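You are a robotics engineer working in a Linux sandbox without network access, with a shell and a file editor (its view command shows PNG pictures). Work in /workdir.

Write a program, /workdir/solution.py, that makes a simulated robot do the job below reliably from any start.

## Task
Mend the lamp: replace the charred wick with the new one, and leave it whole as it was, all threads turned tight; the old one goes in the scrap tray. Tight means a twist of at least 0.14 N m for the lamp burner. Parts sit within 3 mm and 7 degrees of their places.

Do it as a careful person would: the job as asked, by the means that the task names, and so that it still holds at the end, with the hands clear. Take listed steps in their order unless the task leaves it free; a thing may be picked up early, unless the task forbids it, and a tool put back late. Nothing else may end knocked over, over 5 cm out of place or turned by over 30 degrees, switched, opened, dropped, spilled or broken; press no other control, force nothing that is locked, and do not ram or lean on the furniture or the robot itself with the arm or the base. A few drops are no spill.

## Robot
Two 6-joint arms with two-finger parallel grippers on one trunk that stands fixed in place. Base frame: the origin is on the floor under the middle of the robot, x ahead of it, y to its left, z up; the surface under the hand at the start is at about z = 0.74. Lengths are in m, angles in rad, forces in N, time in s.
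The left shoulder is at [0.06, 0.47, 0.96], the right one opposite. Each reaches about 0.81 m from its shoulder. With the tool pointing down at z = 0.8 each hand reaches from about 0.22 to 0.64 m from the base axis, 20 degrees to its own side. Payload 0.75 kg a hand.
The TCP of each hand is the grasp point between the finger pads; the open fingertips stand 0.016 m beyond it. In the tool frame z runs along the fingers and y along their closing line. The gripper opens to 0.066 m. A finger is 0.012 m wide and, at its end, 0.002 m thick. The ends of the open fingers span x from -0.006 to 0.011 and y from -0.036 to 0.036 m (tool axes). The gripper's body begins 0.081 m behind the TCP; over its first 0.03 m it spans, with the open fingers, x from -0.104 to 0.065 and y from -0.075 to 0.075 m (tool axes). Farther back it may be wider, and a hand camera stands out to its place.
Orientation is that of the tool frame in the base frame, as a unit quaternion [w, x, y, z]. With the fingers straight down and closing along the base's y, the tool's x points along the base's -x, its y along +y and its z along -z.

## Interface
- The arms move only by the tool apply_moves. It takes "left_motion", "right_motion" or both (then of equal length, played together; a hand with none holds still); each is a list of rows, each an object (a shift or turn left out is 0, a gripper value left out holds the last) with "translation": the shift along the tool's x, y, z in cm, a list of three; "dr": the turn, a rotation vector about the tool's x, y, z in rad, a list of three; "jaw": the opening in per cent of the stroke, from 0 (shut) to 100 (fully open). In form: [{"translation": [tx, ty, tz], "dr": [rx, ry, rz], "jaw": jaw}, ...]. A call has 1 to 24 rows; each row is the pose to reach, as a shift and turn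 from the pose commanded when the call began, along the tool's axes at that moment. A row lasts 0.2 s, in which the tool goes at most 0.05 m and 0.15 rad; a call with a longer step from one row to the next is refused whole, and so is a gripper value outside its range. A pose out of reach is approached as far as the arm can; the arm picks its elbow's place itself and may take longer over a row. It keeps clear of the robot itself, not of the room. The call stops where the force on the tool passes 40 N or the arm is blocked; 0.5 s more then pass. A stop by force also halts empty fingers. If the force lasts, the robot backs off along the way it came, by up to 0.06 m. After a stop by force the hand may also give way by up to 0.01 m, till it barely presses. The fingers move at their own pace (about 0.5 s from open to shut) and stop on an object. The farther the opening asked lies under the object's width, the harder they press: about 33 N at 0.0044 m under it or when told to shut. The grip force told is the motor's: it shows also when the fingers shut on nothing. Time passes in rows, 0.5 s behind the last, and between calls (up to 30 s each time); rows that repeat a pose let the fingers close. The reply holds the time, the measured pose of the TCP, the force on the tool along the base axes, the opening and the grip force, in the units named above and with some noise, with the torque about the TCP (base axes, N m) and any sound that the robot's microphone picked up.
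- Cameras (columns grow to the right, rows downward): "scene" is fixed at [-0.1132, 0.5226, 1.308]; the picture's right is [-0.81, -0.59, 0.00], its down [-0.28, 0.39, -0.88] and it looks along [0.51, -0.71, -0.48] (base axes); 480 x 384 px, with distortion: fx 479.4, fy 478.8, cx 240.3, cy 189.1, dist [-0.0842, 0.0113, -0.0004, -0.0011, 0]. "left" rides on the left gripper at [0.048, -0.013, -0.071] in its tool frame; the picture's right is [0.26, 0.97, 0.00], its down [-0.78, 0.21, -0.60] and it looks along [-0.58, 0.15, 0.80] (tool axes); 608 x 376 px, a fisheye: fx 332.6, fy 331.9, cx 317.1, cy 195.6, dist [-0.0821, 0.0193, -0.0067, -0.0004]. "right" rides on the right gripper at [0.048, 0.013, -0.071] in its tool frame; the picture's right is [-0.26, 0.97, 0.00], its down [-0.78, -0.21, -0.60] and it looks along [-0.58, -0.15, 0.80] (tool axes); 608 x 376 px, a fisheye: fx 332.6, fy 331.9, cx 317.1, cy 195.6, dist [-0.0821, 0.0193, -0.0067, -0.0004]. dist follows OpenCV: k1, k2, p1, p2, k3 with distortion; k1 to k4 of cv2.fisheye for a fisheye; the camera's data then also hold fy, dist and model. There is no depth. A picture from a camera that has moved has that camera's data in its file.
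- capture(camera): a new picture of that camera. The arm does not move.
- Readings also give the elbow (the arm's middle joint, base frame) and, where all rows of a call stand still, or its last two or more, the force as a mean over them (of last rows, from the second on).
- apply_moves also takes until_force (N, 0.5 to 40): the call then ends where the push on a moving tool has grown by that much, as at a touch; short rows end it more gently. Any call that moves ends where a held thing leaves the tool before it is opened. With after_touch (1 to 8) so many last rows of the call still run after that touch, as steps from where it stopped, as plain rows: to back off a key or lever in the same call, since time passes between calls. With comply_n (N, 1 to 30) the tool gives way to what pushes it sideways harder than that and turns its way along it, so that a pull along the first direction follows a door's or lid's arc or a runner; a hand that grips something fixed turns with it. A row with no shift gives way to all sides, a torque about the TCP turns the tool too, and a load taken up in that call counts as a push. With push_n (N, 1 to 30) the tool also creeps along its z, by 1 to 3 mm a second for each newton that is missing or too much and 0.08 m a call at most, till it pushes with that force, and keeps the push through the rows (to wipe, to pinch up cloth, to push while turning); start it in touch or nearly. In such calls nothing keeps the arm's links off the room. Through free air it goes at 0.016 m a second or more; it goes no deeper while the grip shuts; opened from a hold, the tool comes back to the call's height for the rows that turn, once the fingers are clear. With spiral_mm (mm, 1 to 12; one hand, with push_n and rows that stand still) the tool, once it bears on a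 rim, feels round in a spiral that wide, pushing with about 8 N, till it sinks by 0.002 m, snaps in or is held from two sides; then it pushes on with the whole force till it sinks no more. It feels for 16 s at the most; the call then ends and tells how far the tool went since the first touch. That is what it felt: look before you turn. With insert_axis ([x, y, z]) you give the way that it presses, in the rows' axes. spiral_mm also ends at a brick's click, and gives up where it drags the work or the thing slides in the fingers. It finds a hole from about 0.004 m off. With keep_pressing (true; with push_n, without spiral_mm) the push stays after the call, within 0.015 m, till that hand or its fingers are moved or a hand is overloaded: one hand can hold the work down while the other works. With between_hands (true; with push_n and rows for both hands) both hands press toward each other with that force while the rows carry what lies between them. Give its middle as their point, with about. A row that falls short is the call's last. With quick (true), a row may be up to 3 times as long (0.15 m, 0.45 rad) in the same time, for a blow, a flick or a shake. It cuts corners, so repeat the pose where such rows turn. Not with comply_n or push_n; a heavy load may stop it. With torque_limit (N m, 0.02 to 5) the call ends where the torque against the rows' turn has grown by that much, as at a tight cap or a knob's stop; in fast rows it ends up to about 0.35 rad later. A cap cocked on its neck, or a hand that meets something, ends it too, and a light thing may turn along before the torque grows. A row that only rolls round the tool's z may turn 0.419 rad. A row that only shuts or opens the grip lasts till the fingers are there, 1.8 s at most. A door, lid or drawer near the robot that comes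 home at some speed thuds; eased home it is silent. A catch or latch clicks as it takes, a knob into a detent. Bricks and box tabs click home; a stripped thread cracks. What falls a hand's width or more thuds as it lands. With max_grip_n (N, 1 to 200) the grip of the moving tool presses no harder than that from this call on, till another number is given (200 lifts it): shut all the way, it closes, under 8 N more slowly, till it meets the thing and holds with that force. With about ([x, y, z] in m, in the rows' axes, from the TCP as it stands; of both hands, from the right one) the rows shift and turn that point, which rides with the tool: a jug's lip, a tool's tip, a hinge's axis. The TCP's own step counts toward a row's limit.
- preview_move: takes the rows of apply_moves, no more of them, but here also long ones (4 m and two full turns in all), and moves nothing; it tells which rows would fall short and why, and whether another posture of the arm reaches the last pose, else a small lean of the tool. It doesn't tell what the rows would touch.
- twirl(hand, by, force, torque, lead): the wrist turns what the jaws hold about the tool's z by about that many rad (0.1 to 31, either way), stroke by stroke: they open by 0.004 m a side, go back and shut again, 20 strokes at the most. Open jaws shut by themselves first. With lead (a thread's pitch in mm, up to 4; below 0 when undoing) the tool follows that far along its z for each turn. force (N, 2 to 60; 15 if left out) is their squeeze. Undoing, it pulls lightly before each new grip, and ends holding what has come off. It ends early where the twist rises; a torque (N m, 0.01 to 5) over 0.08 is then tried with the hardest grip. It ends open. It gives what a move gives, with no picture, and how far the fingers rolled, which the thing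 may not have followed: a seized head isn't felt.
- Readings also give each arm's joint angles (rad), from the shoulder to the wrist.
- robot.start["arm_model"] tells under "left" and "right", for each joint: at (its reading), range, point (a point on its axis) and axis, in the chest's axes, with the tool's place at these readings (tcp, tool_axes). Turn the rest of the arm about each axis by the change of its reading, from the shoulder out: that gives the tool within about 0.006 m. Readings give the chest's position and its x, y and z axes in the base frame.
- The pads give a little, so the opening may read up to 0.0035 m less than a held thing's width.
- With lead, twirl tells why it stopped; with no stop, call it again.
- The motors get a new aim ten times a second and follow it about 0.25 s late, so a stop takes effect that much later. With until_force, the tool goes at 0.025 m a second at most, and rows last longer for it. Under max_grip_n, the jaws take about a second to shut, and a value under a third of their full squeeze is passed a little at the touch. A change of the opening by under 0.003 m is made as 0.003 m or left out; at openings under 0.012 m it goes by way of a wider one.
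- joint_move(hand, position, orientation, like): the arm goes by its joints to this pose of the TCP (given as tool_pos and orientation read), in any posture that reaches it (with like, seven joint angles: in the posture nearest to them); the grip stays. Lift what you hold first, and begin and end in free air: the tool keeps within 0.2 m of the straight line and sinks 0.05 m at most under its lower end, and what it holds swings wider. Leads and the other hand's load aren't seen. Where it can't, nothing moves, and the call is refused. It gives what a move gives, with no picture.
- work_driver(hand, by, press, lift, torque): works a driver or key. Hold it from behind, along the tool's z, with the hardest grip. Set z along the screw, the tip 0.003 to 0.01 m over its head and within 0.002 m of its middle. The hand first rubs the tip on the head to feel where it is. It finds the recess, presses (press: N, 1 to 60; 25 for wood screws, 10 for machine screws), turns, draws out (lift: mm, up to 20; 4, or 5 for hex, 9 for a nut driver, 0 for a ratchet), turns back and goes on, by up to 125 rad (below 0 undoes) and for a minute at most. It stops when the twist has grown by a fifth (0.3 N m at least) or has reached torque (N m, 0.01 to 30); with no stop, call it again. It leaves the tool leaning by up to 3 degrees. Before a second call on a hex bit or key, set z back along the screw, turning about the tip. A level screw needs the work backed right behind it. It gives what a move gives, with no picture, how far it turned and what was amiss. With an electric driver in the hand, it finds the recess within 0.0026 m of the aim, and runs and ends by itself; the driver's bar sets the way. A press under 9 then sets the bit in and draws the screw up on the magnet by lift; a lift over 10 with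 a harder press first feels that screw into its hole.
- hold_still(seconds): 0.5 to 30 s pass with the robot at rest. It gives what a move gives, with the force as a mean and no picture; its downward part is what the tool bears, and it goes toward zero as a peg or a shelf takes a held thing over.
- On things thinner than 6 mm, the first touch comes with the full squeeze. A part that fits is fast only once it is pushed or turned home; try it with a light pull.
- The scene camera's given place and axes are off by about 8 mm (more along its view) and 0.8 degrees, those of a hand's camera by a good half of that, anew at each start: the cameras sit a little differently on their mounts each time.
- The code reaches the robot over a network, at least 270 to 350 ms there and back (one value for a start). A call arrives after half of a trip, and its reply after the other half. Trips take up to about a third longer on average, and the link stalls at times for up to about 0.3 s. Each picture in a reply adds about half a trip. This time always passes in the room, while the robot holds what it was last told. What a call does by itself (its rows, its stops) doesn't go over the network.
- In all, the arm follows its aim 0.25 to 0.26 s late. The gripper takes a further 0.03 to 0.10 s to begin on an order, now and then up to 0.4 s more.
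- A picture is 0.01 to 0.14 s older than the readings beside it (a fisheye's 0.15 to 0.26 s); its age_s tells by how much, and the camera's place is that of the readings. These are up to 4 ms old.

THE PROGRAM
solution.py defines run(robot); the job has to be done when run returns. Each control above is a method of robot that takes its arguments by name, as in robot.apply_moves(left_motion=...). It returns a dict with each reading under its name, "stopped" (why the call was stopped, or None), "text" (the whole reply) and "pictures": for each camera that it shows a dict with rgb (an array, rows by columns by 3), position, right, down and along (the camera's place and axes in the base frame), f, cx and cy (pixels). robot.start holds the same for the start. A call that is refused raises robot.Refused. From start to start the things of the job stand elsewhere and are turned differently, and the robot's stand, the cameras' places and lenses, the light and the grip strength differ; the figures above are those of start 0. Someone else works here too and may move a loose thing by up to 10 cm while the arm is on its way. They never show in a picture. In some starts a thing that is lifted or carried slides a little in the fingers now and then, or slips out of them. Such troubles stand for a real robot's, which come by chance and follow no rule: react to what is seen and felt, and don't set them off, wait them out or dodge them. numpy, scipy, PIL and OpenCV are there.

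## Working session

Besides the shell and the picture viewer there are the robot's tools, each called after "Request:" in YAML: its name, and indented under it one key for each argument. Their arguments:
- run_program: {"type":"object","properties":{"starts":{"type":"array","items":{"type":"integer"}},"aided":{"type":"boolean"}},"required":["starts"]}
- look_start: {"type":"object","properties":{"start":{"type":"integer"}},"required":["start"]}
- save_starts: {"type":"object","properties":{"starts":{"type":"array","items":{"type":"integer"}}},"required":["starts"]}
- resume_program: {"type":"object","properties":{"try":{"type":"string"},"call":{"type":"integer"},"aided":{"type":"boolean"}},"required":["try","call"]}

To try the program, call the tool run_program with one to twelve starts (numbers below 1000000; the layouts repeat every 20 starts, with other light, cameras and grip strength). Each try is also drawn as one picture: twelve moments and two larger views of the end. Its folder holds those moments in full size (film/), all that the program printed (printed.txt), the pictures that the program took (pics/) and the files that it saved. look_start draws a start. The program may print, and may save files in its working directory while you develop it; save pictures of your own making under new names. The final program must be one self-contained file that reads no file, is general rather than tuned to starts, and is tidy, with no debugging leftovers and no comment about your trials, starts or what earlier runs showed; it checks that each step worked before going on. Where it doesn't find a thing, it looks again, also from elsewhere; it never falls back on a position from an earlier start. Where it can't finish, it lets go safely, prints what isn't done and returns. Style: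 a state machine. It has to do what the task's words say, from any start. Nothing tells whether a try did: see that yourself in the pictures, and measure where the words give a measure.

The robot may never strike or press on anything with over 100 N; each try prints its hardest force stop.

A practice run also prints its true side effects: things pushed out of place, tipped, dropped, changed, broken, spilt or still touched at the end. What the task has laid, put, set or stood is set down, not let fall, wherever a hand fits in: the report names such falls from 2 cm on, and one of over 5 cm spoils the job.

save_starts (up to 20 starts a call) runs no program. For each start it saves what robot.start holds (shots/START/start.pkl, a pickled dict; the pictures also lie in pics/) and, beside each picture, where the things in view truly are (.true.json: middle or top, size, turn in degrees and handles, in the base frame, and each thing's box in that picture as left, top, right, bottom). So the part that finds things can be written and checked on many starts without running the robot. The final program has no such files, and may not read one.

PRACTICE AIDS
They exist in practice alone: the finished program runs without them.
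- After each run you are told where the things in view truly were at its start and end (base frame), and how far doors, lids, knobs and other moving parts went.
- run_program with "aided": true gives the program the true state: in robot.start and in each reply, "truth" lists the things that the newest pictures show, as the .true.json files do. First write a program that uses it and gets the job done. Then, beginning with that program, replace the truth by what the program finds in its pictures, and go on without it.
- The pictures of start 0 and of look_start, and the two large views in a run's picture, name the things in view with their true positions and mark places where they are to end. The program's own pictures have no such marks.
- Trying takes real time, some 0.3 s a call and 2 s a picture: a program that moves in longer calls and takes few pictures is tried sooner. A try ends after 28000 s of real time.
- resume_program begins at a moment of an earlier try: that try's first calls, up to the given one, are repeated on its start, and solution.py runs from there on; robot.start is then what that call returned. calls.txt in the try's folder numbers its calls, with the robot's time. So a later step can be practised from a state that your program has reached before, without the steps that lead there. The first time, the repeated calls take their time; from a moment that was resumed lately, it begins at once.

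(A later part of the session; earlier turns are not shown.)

```bash
cd /workdir && cat src/f_world.py
```

```text
# ---------------------------------------------------------------- what is on the table

CELL = 0.005
CELLS = grid(np.arange(0.1, 0.75, CELL), np.arange(-0.5, 0.5, CELL))
PLATFORM_X, PLATFORM_Z = 0.175, 0.82        # the front upper edge of the robot's own trunk
SEAT_GAP, SEAT_TILT = 0.003, np.radians(7)  # how closely a part has to sit in its place


def fit_near(view, shape, T, shift, tilt=0.0):
    """Measure the shape near pose T; it may be off by about shift, spun, and tilted by tilt."""
    tool = view.tool
    covariance = (doubt((T - tool)[:3, 3], [shift, shift, min(shift, 0.004)], 4 * shift)
                  + doubt(T[:3, 3] - middle_of(shape, T), 0, [tilt, tilt, 25 * shift]))
    turn = np.kron(np.eye(2), tool[:3, :3])
    return measure(view, shape, inv(tool) @ T, turn.T @ covariance @ turn)


def convincing(shape, score, support):
    """Whether the score of its colours and the support of its outline show that it is there."""
    return support > shape.sure and score + support > 0.55 + 1.5 * shape.sure


class Thing:
    """The tray, or parts that sit on each other. Its pose is None while it is held or lost."""

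    def __init__(self, parts):
        self.pose = self.mark = self.last_seen = None
        self.fallen = False                 # it does not stand upright on the table or the tray
        self.merit = 0.0                    # how much speaks for the place where it was first found
        self.become(parts)

    def become(self, parts, rise=0.0):
        """The rise is how far the burner is up its thread, or the shade up the chimney's neck."""
        self.parts, self.name, self.rise = parts, parts[0], rise
        if self.name == 'chimney' and rise:
            self.shape = Round(['chimney'], rise, ['shade'])        # the shade hangs askew
        else:
            self.shape = Tray() if self.name == 'tray' else Round(parts, rise)

    def stances(self, fallen):
        """Shapes and poses in which it may rest on the origin; with fallen, also toppled."""
        found = [(self.shape, T) for T in self.shape.upright]
        if fallen and self.name not in ('foot', 'tray'):
            lying = Round(self.parts[:1], 0.02 * (self.name == 'chimney'), self.parts[1:])
            found += [(lying, T) for T in lying.toppled()]
        return found

    @property
    def place(self):
        return self.pose[:3, 3]

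    @property
    def middle(self):
        return middle_of(self.shape, self.pose)

    @property
    def top(self):
        """How far it stands out over the table."""
        return self.shape.span(self.pose)[1] - TABLE_Z if self.fallen else self.shape.height

    def height_near(self, points, margin):
        """How high it may stand within margin of each point."""
        if self.pose is None:
            return self.top
        if self.fallen:
            reach = np.hypot(self.shape.radius, self.shape.height / 2)
            return self.top * (distance(points, self.middle) < reach + margin)
        radii, heights = self.shape.section.T
        return (heights * (distance(points, self.place)[..., None] < radii + margin)).max(-1)

    def seat_of(self, name, over=0.0):
        """The middle of a part's underside, or the point so far along the axis from there."""
        return mapped(self.pose, (self.shape.seats[name] + over) * UP)

    def forget(self):
        if self.pose is not None:
            self.last_seen = self.place
        self.pose, self.mark, self.fallen = None, None, False
        if self.name == 'chimney':
            self.become(self.parts)


class World:
    """Where the things stand and where the table is bare, as far as the pictures have shown."""

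    def __init__(self, arms):
        self.arms, self.calibration = arms, Calibration(arms)
        self.glimpses, self.room = [], None
        self.lamp = Thing(['foot', 'old wick', 'burner', 'chimney', 'shade'])
        self.tray = Thing(['tray'])
        self.things = [self.lamp, Thing(['new wick']), self.tray]

    def host(self, name):
        return next((thing for thing in self.things if name in thing.parts), None)

    def standing(self, but=None):
        return [thing for thing in self.things if thing.pose is not None and thing is not but]

    def lost(self):
        loads = [arm.load for arm in self.arms]
        return [thing for thing in self.things if thing.pose is None and thing not in loads]

    def in_tray(self, place):
        return (self.tray.pose is not None
                and all(np.abs(mapped(inv(self.tray.pose), place)[:2]) < Tray.half))

    def scrapped(self, thing):
        """Whether thing is the old wick, and lies in the tray."""
        return thing in self.standing() and thing.name == 'old wick' and self.in_tray(thing.middle)

    def split(self, name):
        """Make a part of the lamp, with what sits on it, a thing of its own."""
        at = self.lamp.parts.index(name)
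        self.things.append(Thing(self.lamp.parts[at:]))
        self.lamp.become(self.lamp.parts[:at])
        self.things[-1].last_seen, self.lamp.mark = self.lamp.place, None
        return self.things[-1]

    def join(self, thing):
        self.things.remove(thing)
        self.lamp.become(self.lamp.parts + thing.parts, THREAD * (thing.name == 'burner'))

    # seeing

    def note_table(self, view):
        self.glimpses.append((view, likenesses(view)[TABLE] > 0.5))
        self.map_room()

    def see(self, view, thing, shift):
        """Measure the thing about where it is thought to be. False if it is not there."""
        fit = fit_near(view, thing.shape, thing.pose, shift)
        if fit.support > thing.shape.sure:
            self.accept(view, fit, thing)
        else: trace('  not seen', thing.name, fit.support)  #DBG
        return fit.support > thing.shape.sure

    def accept(self, view, fit, thing):
        old = thing.place.copy()  #DBG
        if thing.fallen:
            thing.pose = view.tool @ fit.pose
        else:
            thing.pose = spun(thing.pose, change_between(thing.pose, view.tool @ fit.pose)[5])
            self.calibration.add(view, fit, thing)
        trace('  seen', view.arm.name[0], thing.name, fit.support, 'moved', (thing.place - old)[:2] * 1e3, 'res', ((view.tool @ fit.pose)[:3, 3] - thing.place) * 1e3, np.degrees((view.tool @ fit.pose)[:2, 2]), 'err', (thing.middle - true_at(thing.name))[:2] * 1e3, 'mark', thing.mark)  #DBG

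    def find(self, view, thing):
        """Search the whole picture for the thing standing upright on the table.

        Finds that agree add up, and one elsewhere has to outweigh them: it may be a mere likeness.
        """
        shape, found = thing.shape, []
        for score, T in spot(view, likenesses(view), thing.stances(False)):
            fit = fit_near(view, shape, T, 0.005, 0.04)
            trace('  spotted', thing.name, score, fit.support, T[:2, 3] * 1e3, true_at(thing.name)[:2] * 1e3) if score > 0.5 else 0  #DBG
            if convincing(shape, score, fit.support):
                found.append((score + fit.support, T, fit))
        if found:
            merit, T, fit = max(found, key=lambda entry: entry[0])
            if thing.pose is not None and distance(T[:3, 3], thing.place) < 0.04:
                merit += thing.merit
            if merit > thing.merit:
                thing.pose, thing.merit = T, merit
                self.accept(view, fit, thing)

    def traces(self, view, thing):
        """Scores and places at which the picture's colours suit the thing, however it lies.

        The other things are left out of the picture, and the tray's floor counts as table.
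        """
        back, in_tray = inv(view.tool), np.zeros_like(view.usable)
        for other in self.standing(thing):
            if other is self.tray:
                rim = view.project(mapped(back @ other.pose, other.shape.outline(None, CELL)[0]))
                cv2.fillConvexPoly(in_tray, cv2.convexHull(rim.astype(np.int32)), 1)
            else:
                view.hide_shape(other.shape, back @ other.pose)
        maps = likenesses(view)
        floor = maps[STEEL] * in_tray * view.usable
        maps *= 1 - floor
        maps[TABLE] += floor
        return [(score, middle_of(thing.shape, T))
                for score, T in spot(view, maps, thing.stances(True))]

    def identify(self, views, thing, near):
        """Try each stance of the thing on two close views of a place; whether one suits both."""
        found = []
        places = [(score, place) for score, place in self.traces(views[0], thing)
                  if score > 0.4 and distance(place, near) < 0.04]
        for (score, place), (shape, stance) in product(places, thing.stances(True)):
            floor = TABLE_Z + Tray.floor * (thing is not self.tray and self.in_tray(place))
            T = pose(np.r_[(place - middle_of(shape, stance))[:2], floor]) @ stance
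            first = fit_near(views[0], shape, T, 0.005, 0.05)
            second = fit_near(views[1], shape, views[0].tool @ first.pose, 0.002)
            support = (first.support + second.support) / 2
            trace('  stance', thing.name, round(np.degrees(lean(T))), score, first.support, second.support, place[:2] * 1e3, true_at(thing.name)[:2] * 1e3) if support > 0.8 * shape.sure else 0  #DBG
            if convincing(shape, score, support):
                found.append((support + 0.03 * (lean(T) < 0.1), T, second))
        if found:
            _, thing.pose, fit = max(found, key=lambda entry: entry[0])
            thing.fallen = lean(thing.pose) > 0.1
            self.accept(views[1], fit, thing)
            if thing.fallen and thing.name == 'chimney':
                self.measure_slide(views, thing)
        return bool(found)

    def measure_slide(self, views, thing):
        """Find how far the shade has slid up the neck of the fallen chimney."""
        found = []
        for view, rise in product(views, (0.0, 0.01, 0.02, 0.03)):
            seat = thing.pose @ pose((SEATS['shade'] - SEATS['chimney'] + rise) * UP)
            fit = fit_near(view, Round(['shade'], rise, ['chimney']), seat, 0.004, 0.08)
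            found.append((fit.support, rise + (inv(seat) @ view.tool @ fit.pose)[2, 3]))
        trace('  slide', np.array(found).T * 100, true_loose())  #DBG
        thing.become(thing.parts, np.clip(max(found)[1], 0.001, 0.04))

    def find_on_lamp(self, views, thing):
        """Whether two views show a slipped part at rest in its seat, or askew over it."""
        shape, found = Round(thing.parts, among=self.lamp.parts), []
        seat = self.lamp.seat_of(thing.name, THREAD * (thing.name == 'burner'))
        tilts = [rot(turn * UP) @ [0.3, 0, 0] for turn in np.arange(8) * TURN / 8]
        for over, tilt in product((0, 0.01, 0.02, 0.03), [0 * UP] + tilts):
            first = fit_near(views[0], shape, pose(seat + over * UP, rot(tilt)), 0.003, 0.08)
            second = fit_near(views[1], shape, views[0].tool @ first.pose, 0.002)
            found.append(((first.support + second.support) / 2, views[1].tool @ second.pose))
        support, T = max(found, key=lambda entry: entry[0])
        score = np.mean([colour_score(view, thing.shape, T) for view in views])
        trace('  on lamp', thing.name, support, score, (T[:3, 3] - seat) * 1e3, np.degrees(T[:2, 2]), true_all())  #DBG
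        if support < shape.sure or score + support < 1:     # bare brass looks a bit like any part
            return False
        thing.pose, thing.fallen = T, True
        if np.linalg.norm(thing.place - seat) < SEAT_GAP and lean(T) < SEAT_TILT:
            self.join(thing)
        return True

    def seated(self, view, name):
        """Whether the picture shows the part in its place, as measured from the parts below."""
        lamp, at = self.lamp, self.lamp.parts.index(name)
        below, above = lamp.parts[:at], lamp.parts[at:]
        base = fit_near(view, Round(below, lamp.rise, above), lamp.pose, 0.002)
        seat = base.pose @ pose(lamp.shape.seats[name] * UP)
        part = measure(view, Round(above, among=below), seat, doubt(0 * UP, 0.002, 0.04))
        offset = inv(seat) @ part.pose
        trace('  seating', name, part.support, base.support, offset[:3, 3] * 1e3, np.degrees(lean(offset)), true_all())  #DBG
        return (part.support > Round.sure - 0.05 and lean(offset) < SEAT_TILT
                and np.linalg.norm(offset[:3, 3]) < SEAT_GAP)

    # room

    def map_room(self):
        """For each cell, how far it lies within the bare table; below zero outside of it."""
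        bare = np.zeros(CELLS.shape[:2], np.uint8)
        for view, table in self.glimpses:
            cells = mapped(inv(view.tool), CELLS)
            bare |= table[view.index(view.project(cells))] & (np.linalg.norm(cells, axis=-1) < 0.5)
        bare = cv2.medianBlur(bare, 3)
        inside, outside = (cv2.distanceTransform(m, cv2.DIST_L2, 5) for m in (bare, 1 - bare))
        self.room = CELL * (inside - outside)

    def room_at(self, points):
        cells = np.clip((points - CELLS[0, 0])[..., :2] / CELL, 0, np.array(self.room.shape) - 1)
        return self.room[tuple(np.moveaxis(cells.astype(int), -1, 0))]

    def clutter(self, points):
        """How high other things, such as a propped-up leaflet, may reach at the points."""
        return TABLE_Z + np.minimum(-1.5 * self.room_at(points), 0.22)

    def free_spots(self, thing, reaches):
        """Bare places for thing, the best first: near the lamp, clear of all and of the edge.

        reaches holds pairs of an arm and how far from its shoulder a place may be.
        """
        room, radius = self.room, thing.shape.radius
        lamp = self.lamp.last_seen if self.lamp.pose is None else self.lamp.place
        beyond = self.room_at(lamp + 0.24 * unit(CELLS - lamp))
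        openness = cv2.GaussianBlur((room > 0).astype(float), (0, 0), 0.07 / CELL)
        cost = (distance(CELLS, lamp) + 5 * np.maximum(0, radius + 0.03 - room)
                + 5 * np.maximum(0, 0.27 - CELLS[..., 0]) - 0.4 * openness
                + 2 * np.maximum(0, 0.04 - beyond))
        barred = (room < radius / 2 + 0.015) | (CELLS[..., 0] < 0.24)
        for other in self.standing(thing):
            gap = distance(CELLS, other.place) - radius - other.shape.radius
            tall = max(thing.shape.height, other.shape.height) > 0.1 and other is not self.lamp
            cost += 4 * np.maximum(0, (0.09 if tall else 0.045) - gap)
            barred |= gap < 0.015
        for arm, limit in reaches:
            cost += 3 * np.maximum(0, distance(CELLS, arm.shoulder) - 0.54)
            barred |= distance(CELLS, arm.shoulder) > limit
        barred.all() or save_room(room, cost, barred)  #DBG
        spots = []
        while len(spots) < 10 and not barred.all():
            spots.append(CELLS[~barred][cost[~barred].argmin()])
            barred |= distance(CELLS, spots[-1]) < 0.04
        return spots

    def headroom(self, arm, poses):
        """For each pose, how high the TCP has to be for hand and load to pass over everything."""
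        bulk = arm.bulk(arm.width)
        points = np.array([mapped(T, bulk) - T[2, 3] * UP for T in poses])
        tops = np.where(points[..., 0] < PLATFORM_X + 0.015, PLATFORM_Z,
                        np.maximum(TABLE_Z + 0.02, self.clutter(points)))
        for thing in self.standing() + self.lost():
            tops = np.maximum(tops, TABLE_Z + thing.height_near(points, 0.022))
        return (tops - points[..., 2]).max(1) + 0.015

    def gaps(self, points, host=None):
        """How far the points keep from the robot's trunk, and from each thing but host."""
        gaps = [np.maximum(points[:, 0] - PLATFORM_X, points[:, 2] - PLATFORM_Z).min()]
        for thing in self.standing(host):
            radii, heights = thing.shape.section.T[..., None]
            gaps.append(np.maximum(distance(points, thing.place) - radii,
                                   points[:, 2] - TABLE_Z - heights).min())
        return np.array(gaps)

    def roomiest(self, arm, poses, width, host=None, costs=0):
        """The index of the pose that best combines clearance, easy reach and a plain posture."""
        bulk = arm.bulk(width)

        def cost(T):
            points = mapped(T, bulk)
            body, gaps = points[:len(BODY)], self.gaps(points, host)
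            gaps = np.r_[gaps, body[:, 2].min() - TABLE_Z + 0.005]
            ahead = body[body[:, 0] > T[0, 3]]
            turn = rotvec(T[:3, :3] @ arm.pointing(T[:3, 3])[:3, :3].T)
            return (60 * np.maximum(0, 0.02 - gaps).sum() + 10 * sum(gaps[:-1] < 0.003)
                    + 10 * (self.clutter(ahead) + 0.02 - ahead[:, 2]).max(initial=0)
                    + 100 * max(0, arm.stretch(raised(T, 0.05)))
                    + np.linalg.norm(turn * [1, 1, 0.5]))

        order = np.argsort(costs + np.array([cost(T) for T in poses]))
        return next((i for i in order if arm.reaches(raised(poses[i], 0.05))), order[0])
```

```bash
cd /workdir && cat src/e_arm.py
```

```text
# ---------------------------------------------------------------- the arms

JOINTS = [0, 1, 3, 4, 5, 6]         # the third entry of the readings is not a joint
ROLL = np.array([0, 0, 0, 0, 0, 1.0])
SWING = np.array([0.02, -0.015, -0.015, 0.025, 0, 0])   # run-up of joints idle in a descent
STROKE, FINGERTIP = 0.066, 0.016
WRIST_TO_TCP, EASY_REACH = 0.2, 0.585
MAX_TILT = 0.75                     # at which the hand's body still clears the table
BODY = [(x, y, z) for x in np.linspace(-0.104, 0.065, 8) for y in np.linspace(-0.075, 0.075, 7)
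        for z in (-0.081, -0.111, -0.141)]


class Halted(Trouble):
    """A move ended early."""


class Arm:
    """One arm. q holds its joint readings, and q + error are the true angles.

    Friction keeps each joint behind its command, so the command leads the goal by a bias and,
    in the direction of motion, a dead band; both are learnt from the moves in free air.
    """

    def __init__(self, robot, name):
        start, model = robot.start, robot.start['arm_model'][name]
        chest = pose(start['chest position'], true_axes(start['chest axes']))
        self.robot, self.name = robot, name
        self.zero, self.limits = np.array(model['at'])[JOINTS], np.array(model['range'])[JOINTS]
        self.pivots = mapped(chest, np.array(model['point'])[JOINTS])
        self.axes = unit(np.array(model['axis'])[JOINTS]) @ chest[:3, :3].T
        self.zero_tool = chest @ pose(model['tcp'], true_axes(model['tool_axes']))
        self.shoulder = self.pivots[1]
        self.error, self.bias = np.zeros(6), np.zeros(6)
        self.band = np.array([0.0035, 0.011, 0.009, 0.003, 0.003, 0.005])
        self.note(start)
        self.goal, self.command = self.q, self.q
        picture = start['pictures'][name]
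        axes = true_axes([picture[key] for key in ('right', 'down', 'along')])
        mount = inv(self.tool) @ pose(picture['position'], axes)
        self.mount = calibrate_mount(picture, mount, self.width)
        self.side = np.sign(self.shoulder[1])
        self.load, self.hold = None, None       # the thing held, and its pose in the tool frame

    # kinematics

    def forward(self, q):
        """The tool's pose and Jacobian at joint angles q."""
        T, axes, pivots = np.eye(4), [], []
        for axis, pivot, angle in zip(self.axes, self.pivots, q - self.zero):
            axes.append(T[:3, :3] @ axis)
            pivots.append(mapped(T, pivot))
            turn = rot(axis * angle)
            T = T @ pose(pivot - turn @ pivot, turn)
        T = T @ self.zero_tool
        return T, np.hstack([np.cross(axes, T[:3, 3] - np.array(pivots)), axes]).T

    def solve(self, target, seed=None):
        """The readings at which the tool is truly at target."""
        q = (self.goal if seed is None else seed) + self.error
        for _ in range(60):
            T, jacobian = self.forward(q)
            miss = change_between(T, target)
            if np.abs(miss).max() < 1e-6:
                return q - self.error
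            step = np.linalg.lstsq(jacobian, miss, rcond=None)[0]
            q = np.clip(q + step * min(1, 0.2 / np.abs(step).max()), *self.limits.T)
        raise Trouble(f'the {self.name} hand cannot reach {np.round(target[:3, 3], 2)}')

    def reaches(self, target):
        """Whether the joints can go from pointing down to target, the wrist staying bent."""
        q = self.goal
        with suppress(Trouble):
            down = self.eased(self.pointing(target[:3, 3]))
            for T in [down] + self.way(down, target, 0.03)[::-4][::-1]:
                q = self.solve(T, q)
            return q[4] > 0.2 and np.abs(q - self.limits.T).min() > 0.06
        return False

    @property
    def tool(self):
        return self.forward(self.q + self.error)[0]

    @property
    def aim(self):
        return self.forward(self.goal + self.error)[0]

    @property
    def yaw(self):
        return self.side * self.goal[5]

    def outward(self, place):
        return unit((place - self.shoulder) * [1, 1, 0])

    def stretch(self, T):
        """How far the wrist would be beyond easy reach with the tool at T."""
        return np.linalg.norm(mapped(T, -WRIST_TO_TCP * UP) - self.shoulder) - EASY_REACH

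    def pointing(self, place, pitch=0.0, yaw=0.0):
        """The tool at place, fingers down but for a pitch away from the shoulder."""
        out = rot(yaw * UP) @ self.outward(place)
        y, z = np.cross(UP, out), np.sin(pitch) * out - np.cos(pitch) * UP
        return pose(place, np.array([np.cross(y, z), y, z]).T)

    def eased(self, target):
        """The target, pitched away from the shoulder as far as easy reach calls for."""
        axis = np.cross(self.outward(target[:3, 3]), UP)
        for pitch in np.arange(0, 1.0, 0.02):
            T = nudged(target, np.r_[0, 0, 0, pitch * axis])
            if self.stretch(T) < 0:
                break
        return T

    def pitch_for(self, *places):
        return max(np.pi - lean(self.eased(self.pointing(place))) for place in places)

    def bearing(self, place, yaw=0.0):
        """The tool's pose that has the load stand on place, as upright as the hand can hold it."""
        axes = self.pointing(place, 0, yaw)[:3, :3]
        turn = rotvec(turn_onto(axes @ self.hold[:3, 2], UP))
        T = pose(axes=rot(unit(turn) * min(np.linalg.norm(turn), MAX_TILT)) @ axes)
        return pose(place - np.r_[(T @ self.hold)[:2, 3], self.underside(T)]) @ T

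    def underside(self, T):
        """The height of the load's lowest point with the tool at T."""
        return self.load.shape.span(T @ self.hold)[0]

    def bulk(self, width):
        """Points all over the hand and its load, in the tool frame."""
        points = [BODY] + [on_finger(h, width, side) for h in FINGER_HULLS for side in (-1, 1)]
        if self.load:
            points += [mapped(self.hold, band[::3]) for band in self.load.shape.bands()]
        return np.vstack(points)

    @property
    def sag(self):
        """How far the tool is held up over its aim."""
        return self.tool[2, 3] - self.aim[2, 3]

    # readings

    def note(self, reply):
        place, quaternion, angles, torque, self.width = (
            reply[f'{self.name}_{key}']
            for key in ('tool_pos', 'orientation', 'joint angles', 'torque', 'gripper_width'))
        q = np.array(angles)[JOINTS]
        T, jacobian = self.forward(q)
        axes = Rotation.from_quat(np.roll(quaternion, -1)).as_matrix()
        miss = change_between(T, pose(place, axes))
        weighted = jacobian.T / np.repeat([0.00012, 0.001], 3) ** 2
        self.q = q + np.linalg.solve(weighted @ jacobian + np.eye(6) / 0.0005 ** 2, weighted @ miss)
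        self.twist = T[:3, 2] @ torque
        self.lift = reply[self.name + '_force'][2]  #DBG

    # motion

    def rows_between(self, a, b):
        change = change_between(self.forward(a)[0], self.forward(b)[0])
        return int(max(np.linalg.norm(change[:3]) / 0.046, np.linalg.norm(change[3:]) / 0.14)) + 1

    def send(self, commands, **options):
        """Run through the joint commands, one a row. Returns why it was stopped, if it was."""
        commands = [q for a, b in zip([self.command] + commands, commands)
                    for q in np.linspace(a, b, self.rows_between(a, b) + 1)[1:]]
        for first in range(0, len(commands), 24):
            batch, back = commands[first:first + 24], inv(self.forward(self.command)[0])
            steps = [back @ self.forward(q)[0] for q in batch]
            rows = [{'translation': list(100 * T[:3, 3]), 'dr': list(rotvec(T[:3, :3]))}
                    for T in steps]
            stopped = self.play(rows, **options)
            if stopped:
                return stopped
            self.command = batch[-1]
        return None

    def play(self, rows, **options):
        reply = self.robot.apply_moves(**{self.name + '_motion': rows}, **options)
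        self.note(reply)
        if reply['stopped']:
            trace('  stopped:', reply['stopped'])  #DBG
            self.goal, self.command = self.q, self.q
        elif 'out of reach' in reply['text']:
            trace('  out of reach', reply['text'][-200:])  #DBG
            self.goal, self.command = self.q, self.q + self.command - self.goal
            return 'out of reach'
        return reply['stopped']

    def follow(self, goals, free=True):
        """Pass through joint goals; free tells that nothing is touched on the way."""
        lead, way, commands = self.command - self.goal, np.zeros(6), []
        for before, goal in zip([self.goal] + goals, goals):
            way = np.where(np.abs(goal - before) > 0.0015, np.sign(goal - before), way)
            commands.append(goal + np.where(way, self.bias + way * self.band, lead))
        stopped = self.send(commands)
        if stopped:
            raise Halted(stopped)
        self.goal = goals[-1]
        if free:
            short = np.clip(self.goal - self.q, -0.015, 0.015) * np.abs(way)
            self.bias += 0.45 * short
            self.band += 0.12 * short * way

    def way(self, A, B, step):
        """Poses in a straight line from A to B, on which the wrist never rolls through its stop."""
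        a, b = (rotvec(self.pointing(T[:3, 3])[:3, :3].T @ T[:3, :3]) for T in (A, B))
        line = (B - A)[:3, 3]
        length = np.linalg.norm(line)
        count = int(max(length / step, (np.linalg.norm(b - a) + length / 0.27) / 0.11)) + 1
        return [self.pointing(A[:3, 3] + share * line) @ pose(axes=rot(a + share * (b - a)))
                for share in np.arange(1, count + 1) / count]

    def move(self, *targets, step=0.03, free=True):
        goals = [self.goal]
        for A, B in zip((self.aim,) + targets, targets):
            for T in self.way(A, B, step):
                goals.append(self.solve(T, goals[-1]))
        self.follow(goals[1:], free)

    def shift(self, height, step=0.009, free=False):
        self.move(raised(self.aim, height), step=step, free=free)

    def unload(self):
        """Stop pressing down, without drawing the hand up."""
        lead = self.command - self.goal
        goal = self.solve(raised(self.aim, max(0, self.sag) + 0.002))
        if not self.send([goal + lead]):
            self.goal = goal

    def relax(self):
        """Take the lead out of the command, so that the hand stays put when it is jolted."""
        self.goal = self.q
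        self.send([self.goal + self.bias])

    def run_up(self, target):
        """The pose from which settle comes down on target."""
        q = self.solve(raised(target, 0.024))
        still = np.abs(q - self.solve(target, q)) < 0.01
        return self.forward(q + still * SWING + self.error)[0]

    def settle(self, target, tolerance, point=(0, 0, 0)):
        """Come down on target, always by the same way, till point (tool frame) is in its place."""
        point = np.array(point, float)
        for attempt in range(10):
            self.move(self.run_up(target))
            self.move(raised(target, 0.008), target, step=0.009)
            miss = mapped(self.tool, point) - mapped(target, point)
            trace('  settle', miss * 1e3)  #DBG
            if np.linalg.norm(miss * [1, 1, 0.3]) < tolerance * (1 + 0.1 * attempt):
                return

    def roll(self, turn, pace=0.4, **options):
        """Roll the tool, anticlockwise from above. Returns why it was stopped, if it was."""
        count = int(abs(turn) / pace) + 1
        rows = [{'dr': [0, 0, -turn * min(i / count, 1)]} for i in range(1, count + 3)]
        stopped = self.play(rows, **options)
        if not stopped:
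            change = self.side * turn * ROLL
            self.goal, self.command = self.goal + change, self.command + change
        return stopped

    def jaws(self, width, force=200):
        self.play([{'jaw': 100 * width / STROKE}], max_grip_n=force)


class Calibration:
    """Works out the joints' zero errors, and where things stand, from all that has been seen."""
    PRIOR = np.diag(np.array([0.026, 0.017, 0.02, 0.06, 0.03, 0.035] * 2) ** -2)

    def __init__(self, arms):
        self.arms, self.sightings, self.places = arms, [], []

    def add(self, view, fit, thing):
        """Take in a sighting of a thing that stands upright, and bring its pose up to date."""
        covariance = np.linalg.inv(fit.information + np.diag(np.repeat([0.02, 0.3], 3) ** -2))
        while True:
            fresh = thing.mark is None
            if fresh:
                thing.mark = len(self.places)
                self.places.append((view.tool @ fit.pose)[:3, 3])
                self.places[-1][2] = thing.pose[2, 3]
            self.sightings.append((view.arm, view.q, fit.pose, covariance, thing.mark))
            if self.adjust(view.tool) < 16 or fresh:
                break
            self.sightings.pop()
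            thing.mark = None
        thing.pose = pose(self.places[thing.mark], thing.pose[:3, :3])

    def adjust(self, here):
        """Least squares that favour the sightings from near here; gives the last one's misfit."""
        for _ in range(3):
            size = 12 + 2 * len(self.places)
            normal, right = 1e-3 * np.eye(size), np.zeros(size)
            normal[:12, :12] = self.PRIOR
            right[:12] = -self.PRIOR @ np.concatenate([arm.error for arm in self.arms])
            for arm, q, seen, covariance, mark in self.sightings:
                T, jacobian = arm.forward(q + arm.error)
                place, axis = (T @ seen)[:3, 3], (T @ seen)[:3, 2]
                miss = np.r_[self.places[mark] - place, np.cross(axis, UP)[:2]]
                slope, first = np.zeros((5, size)), 6 * self.arms.index(arm)
                swing = np.cross(jacobian[3:].T, place - T[:3, 3]).T
                slope[:3, first:first + 6] = jacobian[:3] + swing
                slope[3:, first:first + 6] = jacobian[3:5]
                slope[:2, 12 + 2 * mark:14 + 2 * mark] = -np.eye(2)
                turn = np.kron(np.eye(2), T[:3, :3])[:5]
                away = np.linalg.norm(T[:3, 3] - here[:3, 3]) + 0.05 * np.linalg.norm(T - here)
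                slack = 1 + 20 * min(away, 0.15)
                weight = np.linalg.inv(turn @ covariance @ turn.T
                                       + np.diag(slack * np.repeat([0.0004, 0.003], [3, 2])) ** 2)
                misfit = miss @ weight @ miss
                weight /= np.sqrt(1 + misfit / 8)
                normal += slope.T @ weight @ slope
                right += slope.T @ weight @ miss
            step = np.linalg.solve(normal, right)
            for arm, change in zip(self.arms, step[:12].reshape(2, 6)):
                arm.error = arm.error + change
            for place, change in zip(self.places, step[12:].reshape(-1, 2)):
                place[:2] += change
        return misfit
```

```bash
cd /workdir && cat src/a_head.py src/b_shapes.py
```

```text
"""Mend the paraffin lamp: old wick out and into the scrap tray, new wick in, all put back.

The program is a state machine (class Mender). It sees with the two hand cameras: a thing is
first spotted by its colours and then measured by fitting its outline to the picture's edges.
Each camera is calibrated on its own fingers, and the joints' zero errors are worked out from
the things seen standing on the table. Lengths are in m unless marked mm; a pose is a 4 x 4
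matrix, and a part's z is its axis, with the origin in its underside.
"""
from collections import namedtuple
from contextlib import suppress
from itertools import product

import cv2
import numpy as np
from scipy.ndimage import gaussian_filter1d, maximum_filter1d
from scipy.spatial import ConvexHull
from scipy.spatial.transform import Rotation

TABLE_Z = 0.74
UP = np.array([0.0, 0.0, 1.0])
TURN = 2 * np.pi


class Trouble(Exception):
    """A step did not work as planned."""


# ---------------------------------------------------------------- geometry

def unit(v):
    return v / (np.linalg.norm(v, axis=-1, keepdims=True) + 1e-12)


def distance(points, place):
    """Distance as seen from above."""
    return np.linalg.norm(points[..., :2] - place[:2], axis=-1)


def rot(vector):
    return cv2.Rodrigues(np.asarray(vector, float))[0]


def rotvec(matrix):
    return Rotation.from_matrix(matrix).as_rotvec()


def pose(place=(0, 0, 0), axes=np.eye(3)):
    T = np.eye(4)
    T[:3, :3], T[:3, 3] = axes, place
    return T


def true_axes(columns):
    u, _, v = np.linalg.svd(np.array(columns, float).T)
    return u @ v


def inv(T):
    return pose(-T[:3, 3] @ T[:3, :3], T[:3, :3].T)


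def mapped(T, points):
    return points @ T[:3, :3].T + T[:3, 3]


def raised(T, height):
    return pose(height * UP) @ T


def spun(T, turn):
    """T turned about the vertical through its own origin."""
    return pose(T[:3, 3], rot(turn * UP) @ T[:3, :3])


def nudged(T, change):
    """T shifted by change[:3] and turned about its own origin by change[3:]."""
    return pose(T[:3, 3] + change[:3], rot(change[3:]) @ T[:3, :3])


def change_between(A, B):
    return np.r_[B[:3, 3] - A[:3, 3], rotvec(B[:3, :3] @ A[:3, :3].T)]


def turn_onto(a, b):
    """The smallest turn that takes direction a to direction b."""
    normal = np.cross(a, b)
    return rot(unit(normal) * np.arctan2(np.linalg.norm(normal), a @ b))


def lean(T):
    return np.arccos(np.clip(T[2, 2], -1, 1))


def doubt(point, shift, tilt):
    """Covariance of a pose at point that may be shifted, and tilted about the frame's origin."""
    spread = np.diag(np.r_[np.broadcast_to(shift, 3), np.broadcast_to(tilt, 3)])
    spread[:3, 3:] = np.cross(spread[3:, 3:], point).T
    return spread @ spread.T


# ---------------------------------------------------------------- the things' shapes

TABLE, RED, GREEN, BRASS, WHITE, CHAR, GLASS, STEEL = range(8)
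COLOURS = np.array([(115, 135, 165), (170, 50, 45), (60, 130, 70), (150, 105, 30),
                    (220, 215, 205), (45, 40, 40), (180, 180, 175), (180, 180, 180)])


def wick_profile(cloth):
    return [(7.4, 0, BRASS, 0), (14, 0, BRASS, 1), (14, 3.1, BRASS, 1), (10.5, 3.1, cloth, 1),
            (10.5, 31, cloth, 1), (9.6, 32, cloth, 0), (7.4, 32, cloth, 1), (7.4, 0, cloth, 0)]


# Corners of each part's section: radius and height in mm, the material from there on, and
# whether the corner shows as an edge.
PROFILES = {
    'foot': [(0, 0, RED, 0), (56, 0, RED, 1), (56, 5.8, RED, 1), (44.3, 11.9, RED, 0),
             (52, 21.9, RED, 1), (52, 37.9, RED, 1), (42, 49, RED, 1), (16.9, 53.4, BRASS, 0),
             (16.9, 60.8, BRASS, 1), (15.4, 62, BRASS, 0), (6.6, 62, BRASS, 0),
             (6.6, 92, BRASS, 1), (5.4, 92, BRASS, 1), (5.4, 62, BRASS, 0), (0, 62, BRASS, 0)],
    'old wick': wick_profile(CHAR),
    'new wick': wick_profile(WHITE),
    'burner': [(17.5, 0, BRASS, 0), (21, 0, BRASS, 1), (21, 11.9, BRASS, 0), (26, 11.9, BRASS, 1),
               (26, 29.1, BRASS, 1), (25, 29.1, BRASS, 0), (22.8, 27, BRASS, 1),
               (22.8, 15, BRASS, 0), (13, 15, BRASS, 0), (13, 33, BRASS, 1), (11.1, 33, BRASS, 1),
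               (11.1, 11.8, BRASS, 1), (17.5, 11, BRASS, 0), (17.5, 0, BRASS, 0)],
    'chimney': [(19, 0, GLASS, 0), (22, 0, GLASS, 1), (22, 18.5, GLASS, 0), (28.8, 35, GLASS, 0),
                (28.8, 47, GLASS, 0), (17.2, 72, GLASS, 0), (22, 72, GLASS, 0),
                (22, 75.3, GLASS, 0), (17.1, 75.3, GLASS, 0), (17.1, 126, GLASS, 1),
                (14.5, 126, GLASS, 1), (14.5, 0, GLASS, 0)],
    'shade': [(57, 0, GREEN, 0), (59, 0, GREEN, 1), (59, 2.65, GREEN, 1), (20.9, 30.2, GREEN, 1),
              (20.9, 42, GREEN, 1), (17.9, 42, GREEN, 1), (17.9, 28.3, GREEN, 1),
              (57, 0, GREEN, 0)],
}
# Height of each part's underside over the table in the whole lamp.
SEATS = {'foot': 0.0, 'old wick': 0.062, 'new wick': 0.062, 'burner': 0.054, 'chimney': 0.069,
         'shade': 0.119}
THREAD, LEAD = 0.004, 0.002 / TURN  # the burner's thread: its length, and its rise per rad


def middle_of(shape, T):
    return mapped(T, shape.height / 2 * UP)


class Round:
    """Turned parts, put together as in the lamp but for a rise of the burner or the shade.

    The parts in among hide them and form their background, but add nothing to the outline.
    """
    sure = 0.2                      # support of a fit from which on the shape counts as seen
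    upright = [pose()]

    def __init__(self, parts, rise=0.0, among=()):
        seats = {part: seat + rise * (part in ('burner', 'shade')) for part, seat in SEATS.items()}
        self.seats, rows = {part: seat - seats[parts[0]] for part, seat in seats.items()}, []
        for part in [*parts, *among]:
            corners = np.array(PROFILES[part])[:, :2] / 1000 + (0, self.seats[part])
            for a, b, (_, _, material, sharp) in zip(corners, corners[1:], PROFILES[part]):
                rows.append((a, b, material, sharp, part in parts))
        self.start, self.end, self.material, self.sharp, self.own = map(np.array, zip(*rows))
        self.along = unit(self.end - self.start)
        self.normal = self.along[:, ::-1] * [1, -1]
        self.level = (self.normal * self.start).sum(1)
        self.low = np.minimum(self.start, self.end) - 1e-6
        self.high = np.maximum(self.start, self.end) + 1e-6
        self.radius, self.height = self.high.max(0)
        self.section = np.vstack([self.start, (self.start + self.end) / 2])

    def toppled(self):
        """Poses other than upright in which the shape can rest on the origin."""
        found, middle = [], self.height / 2
        corners = np.vstack([self.start, self.start * [-1, 1]]) - (0, middle)
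        hull = ConvexHull(corners)
        for (nr, nz, depth), ends in zip(hull.equations, corners[hull.simplices]):
            along = ends @ (-nz, nr)
            if nr > -1e-6 and nz > -0.99 and along.min() < 0.004 > -along.max():
                T = pose(-depth * UP, rot([0, np.arctan2(nr, -nz), 0]))
                turns = np.arange(12 if nr > 0.01 else 1) * TURN / 12
                found += [spun(T, turn) @ pose(-middle * UP) for turn in turns]
        return found

    def span(self, T):
        """The heights of the shape's lowest and highest point at pose T."""
        r, z = self.section.T * [[np.sin(lean(T))], [np.cos(lean(T))]]
        return T[2, 3] + (z - r).min(), T[2, 3] + (z + r).max()

    def cast(self, eye, rays):
        """How far each ray goes till it meets the shape, and the material there."""
        nr, nz = self.normal.T
        k, dz = self.level - nz * eye[2], rays[:, 2:] * nz
        a = nr ** 2 * (rays[:, :2] ** 2).sum(1)[:, None] - dz ** 2
        b = nr ** 2 * (rays[:, :2] @ eye[:2])[:, None] + k * dz
        c = nr ** 2 * (eye[:2] @ eye[:2]) - k ** 2
        square = np.where(np.abs(nr) < 1e-6, 0, b * b - a * c)
        root, a = np.sqrt(np.maximum(square, 0)), np.where(np.abs(a) < 1e-12, 1e-12, a)
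        reach = np.full(a.shape, np.inf)
        for t in ((-b - root) / a, (-b + root) / a):
            z = eye[2] + t * rays[:, 2:]
            r = np.hypot(eye[0] + t * rays[:, :1], eye[1] + t * rays[:, 1:2])
            hit = ((square >= 0) & (t > 0) & (z >= self.low[:, 1]) & (z <= self.high[:, 1])
                   & (r >= self.low[:, 0]) & (r <= self.high[:, 0]))
            reach = np.minimum(reach, np.where(hit, t, np.inf))
        nearest = reach.min(1)
        return nearest, np.where(np.isfinite(nearest), self.material[reach.argmin(1)], TABLE)

    def outline(self, eye, step):
        """Points and tangents of the rims and silhouette lines that can be seen from eye."""
        marks = []
        for i in np.flatnonzero(self.sharp * self.own):
            count = max(16, int(TURN * self.start[i, 0] / step))
            marks += [(i, 0, TURN * k / count, 1) for k in range(count)]
        off_axis, bearing = np.hypot(eye[0], eye[1]), np.arctan2(eye[1], eye[0])
        for i, (nr, nz) in enumerate(self.normal):
            k = self.level[i] - nz * eye[2]
            if self.own[i] and nr > 0.05 and abs(k) < nr * off_axis:
                half = np.arccos(k / (nr * off_axis))
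                length = np.linalg.norm(self.end[i] - self.start[i])
                count = int(length * off_axis / np.linalg.norm(eye) / step)
                marks += [(i, (j + 0.5) / count, bearing + side * half, 0)
                          for j in range(count) for side in (-1, 1)]
        i, share, angle, rim = np.array(marks).T
        i, rim = i.astype(int), rim[:, None] > 0
        section = self.start[i] + share[:, None] * (self.end - self.start)[i]
        out = np.stack([np.cos(angle), np.sin(angle), 0 * angle], 1)
        points = section[:, :1] * out + section[:, 1:] * UP
        slope = self.along[i, :1] * out + self.along[i, 1:] * UP
        sight = points + np.where(rim, 0, 1e-4) * out - eye
        seen = self.cast(eye, unit(sight))[0] > np.linalg.norm(sight, axis=1) - 4e-4
        return points[seen], np.where(rim, np.cross(UP, out), slope)[seen]

    def bands(self):
        """For each stretch of the section, points on the two circles that bound it."""
        angle = np.linspace(0, TURN, 36, endpoint=False)
        ring = np.stack([np.cos(angle), np.sin(angle), 0 * angle], 1)
        return [np.vstack([r * ring + z * UP for r, z in ends])
                for ends in zip(self.start, self.end)]


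class Tray:
    """The scrap tray. Its walls mirror the table, so it shows only as its opening."""
    half, corner = np.array([0.045, 0.035]), 0.008
    radius, height, floor, sure = 0.055, 0.022, 0.004, 0.35
    section = np.array([(radius, height)])
    upright = [spun(pose(), turn) for turn in np.arange(8) * np.pi / 8]

    def cast(self, eye, rays):
        reach = (self.height - eye[2]) / rays[:, 2]
        hit = (reach > 0) & (np.abs(eye[:2] + reach[:, None] * rays[:, :2]) < self.half).all(1)
        return np.where(hit, reach, np.inf), np.where(hit, STEEL, TABLE)

    def outline(self, eye, step):
        points, tangents = [], []
        for (along, out), (length, width) in zip((np.eye(3)[:2], np.eye(3)[1::-1]),
                                                 (self.half, self.half[::-1])):
            for x in np.arange(self.corner - length, length - self.corner, step):
                points += [x * along + side * width * out + self.height * UP for side in (-1, 1)]
                tangents += [along, along]
        return np.array(points), np.array(tangents)
```

```bash
cd /workdir && cat dev/ed.py && cat dev/freeze.py && cat dev/sum.sh && ls runs | tail -30 && diff -r src dev/src_v10 && echo same
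```

```text
def sub(path, pairs):
    s=open(path).read()
    for a,b in pairs:
        assert s.count(a)==1,(path,a,s.count(a))
        s=s.replace(a,b)
    open(path,'w').write(s)
def between(path,a,b,new):
    s=open(path).read(); assert s.count(a)==1,(a,s.count(a)); i=s.index(a); j=s.index(b,i+1)
    open(path,'w').write(s[:i]+new+s[j:])
# freeze.py RUN CALL : replay the run with its own source up to CALL, and pickle the Mender
import sys,pickle,os
RUN,CALL=sys.argv[1],int(sys.argv[2])
os.makedirs('/tmp/rp_'+RUN,exist_ok=True); os.makedirs('/workdir/dev/frozen',exist_ok=True)
text=open(f'/workdir/runs/{RUN}/solution.py').read(); os.chdir('/tmp/rp_'+RUN)
exec(text)
L=pickle.load(open(f'/workdir/runs/{RUN}/log.pkl','rb'))
class Done(BaseException): pass
class R:
    class Refused(Exception): pass
    def __getattr__(s,n): raise Done()
if globals().get('FROZEN'):
    tap=Tap(R(),L[:CALL+1],FROZEN[1]); m=thaw(tap)
else:
    tap=Tap(R(),L[:CALL+1]); m=Mender(tap)
if 'rig' in globals(): rig(m)
try: m.run()
except Done: pass
m.robot=None; m.troubles=[]; m.mishaps=None
m.hands.__dict__.pop('cross',None); m.__dict__.pop('next_state',None)
for a in m.hands.arms: a.robot=None
for g in m.world.glimpses: g[-2].image=None
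if L[0][0]=='start': pickle.dump(L[0][2]['pictures'],open('/workdir/dev/frozen/%s_pics.pkl'%RUN[-7:].lstrip('_'),'wb'))
pickle.dump((m,dict(TRUTH)),open(f'/workdir/dev/frozen/{RUN}_{CALL}.pkl','wb'))
print(CLOCK,[(t.parts,t.pose is None) for t in m.world.things],[a.load and a.load.name for a in m.hands.arms])
#!/bin/bash
# sum.sh RUNPREFIX : troubles, slides and end state of each run
for d in runs/$1*; do echo "== $d $(tail -1 $d/printed.txt)"; grep -E "TROUBLE|stopped|out of reach" $d/trace.txt | sed 's/ foot \[.*//' | cut -c1-130 | head -${2:-8}
python3 - $d <<'PY'
import re,sys
last=None
for l in open(sys.argv[1]+'/trace.txt'):
    if 'closed' in l: last=None
    m=re.search(r"in hand (.*?) ([0-9.]+) (\d+) \[(.*?)\] \[(.*?)\] moved \[(.*?)\]",l)
    if m:
        mv=[float(x) for x in m[6].split()]
        if last==m[1] and max(map(abs,mv))>2 or float(m[2])<0.26: print('   slide',l.split()[0],m[1],m[2],m[3],'['+' '.join(m[4].split())+']',m[5].split(),'moved',mv)
        last=m[1]
PY
done
046_start146
046_start147
046_start148
046_start149
047_start150
047_start151
047_start152
047_start153
047_start154
047_start155
047_start156
047_start157
047_start158
047_start159
047_start160
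047_start161
048_start152
048_start156
049_start152
050_start152
051_start162
051_start163
051_start164
051_start165
051_start166
051_start167
051_start168
051_start169
051_start170
051_start171
same
```

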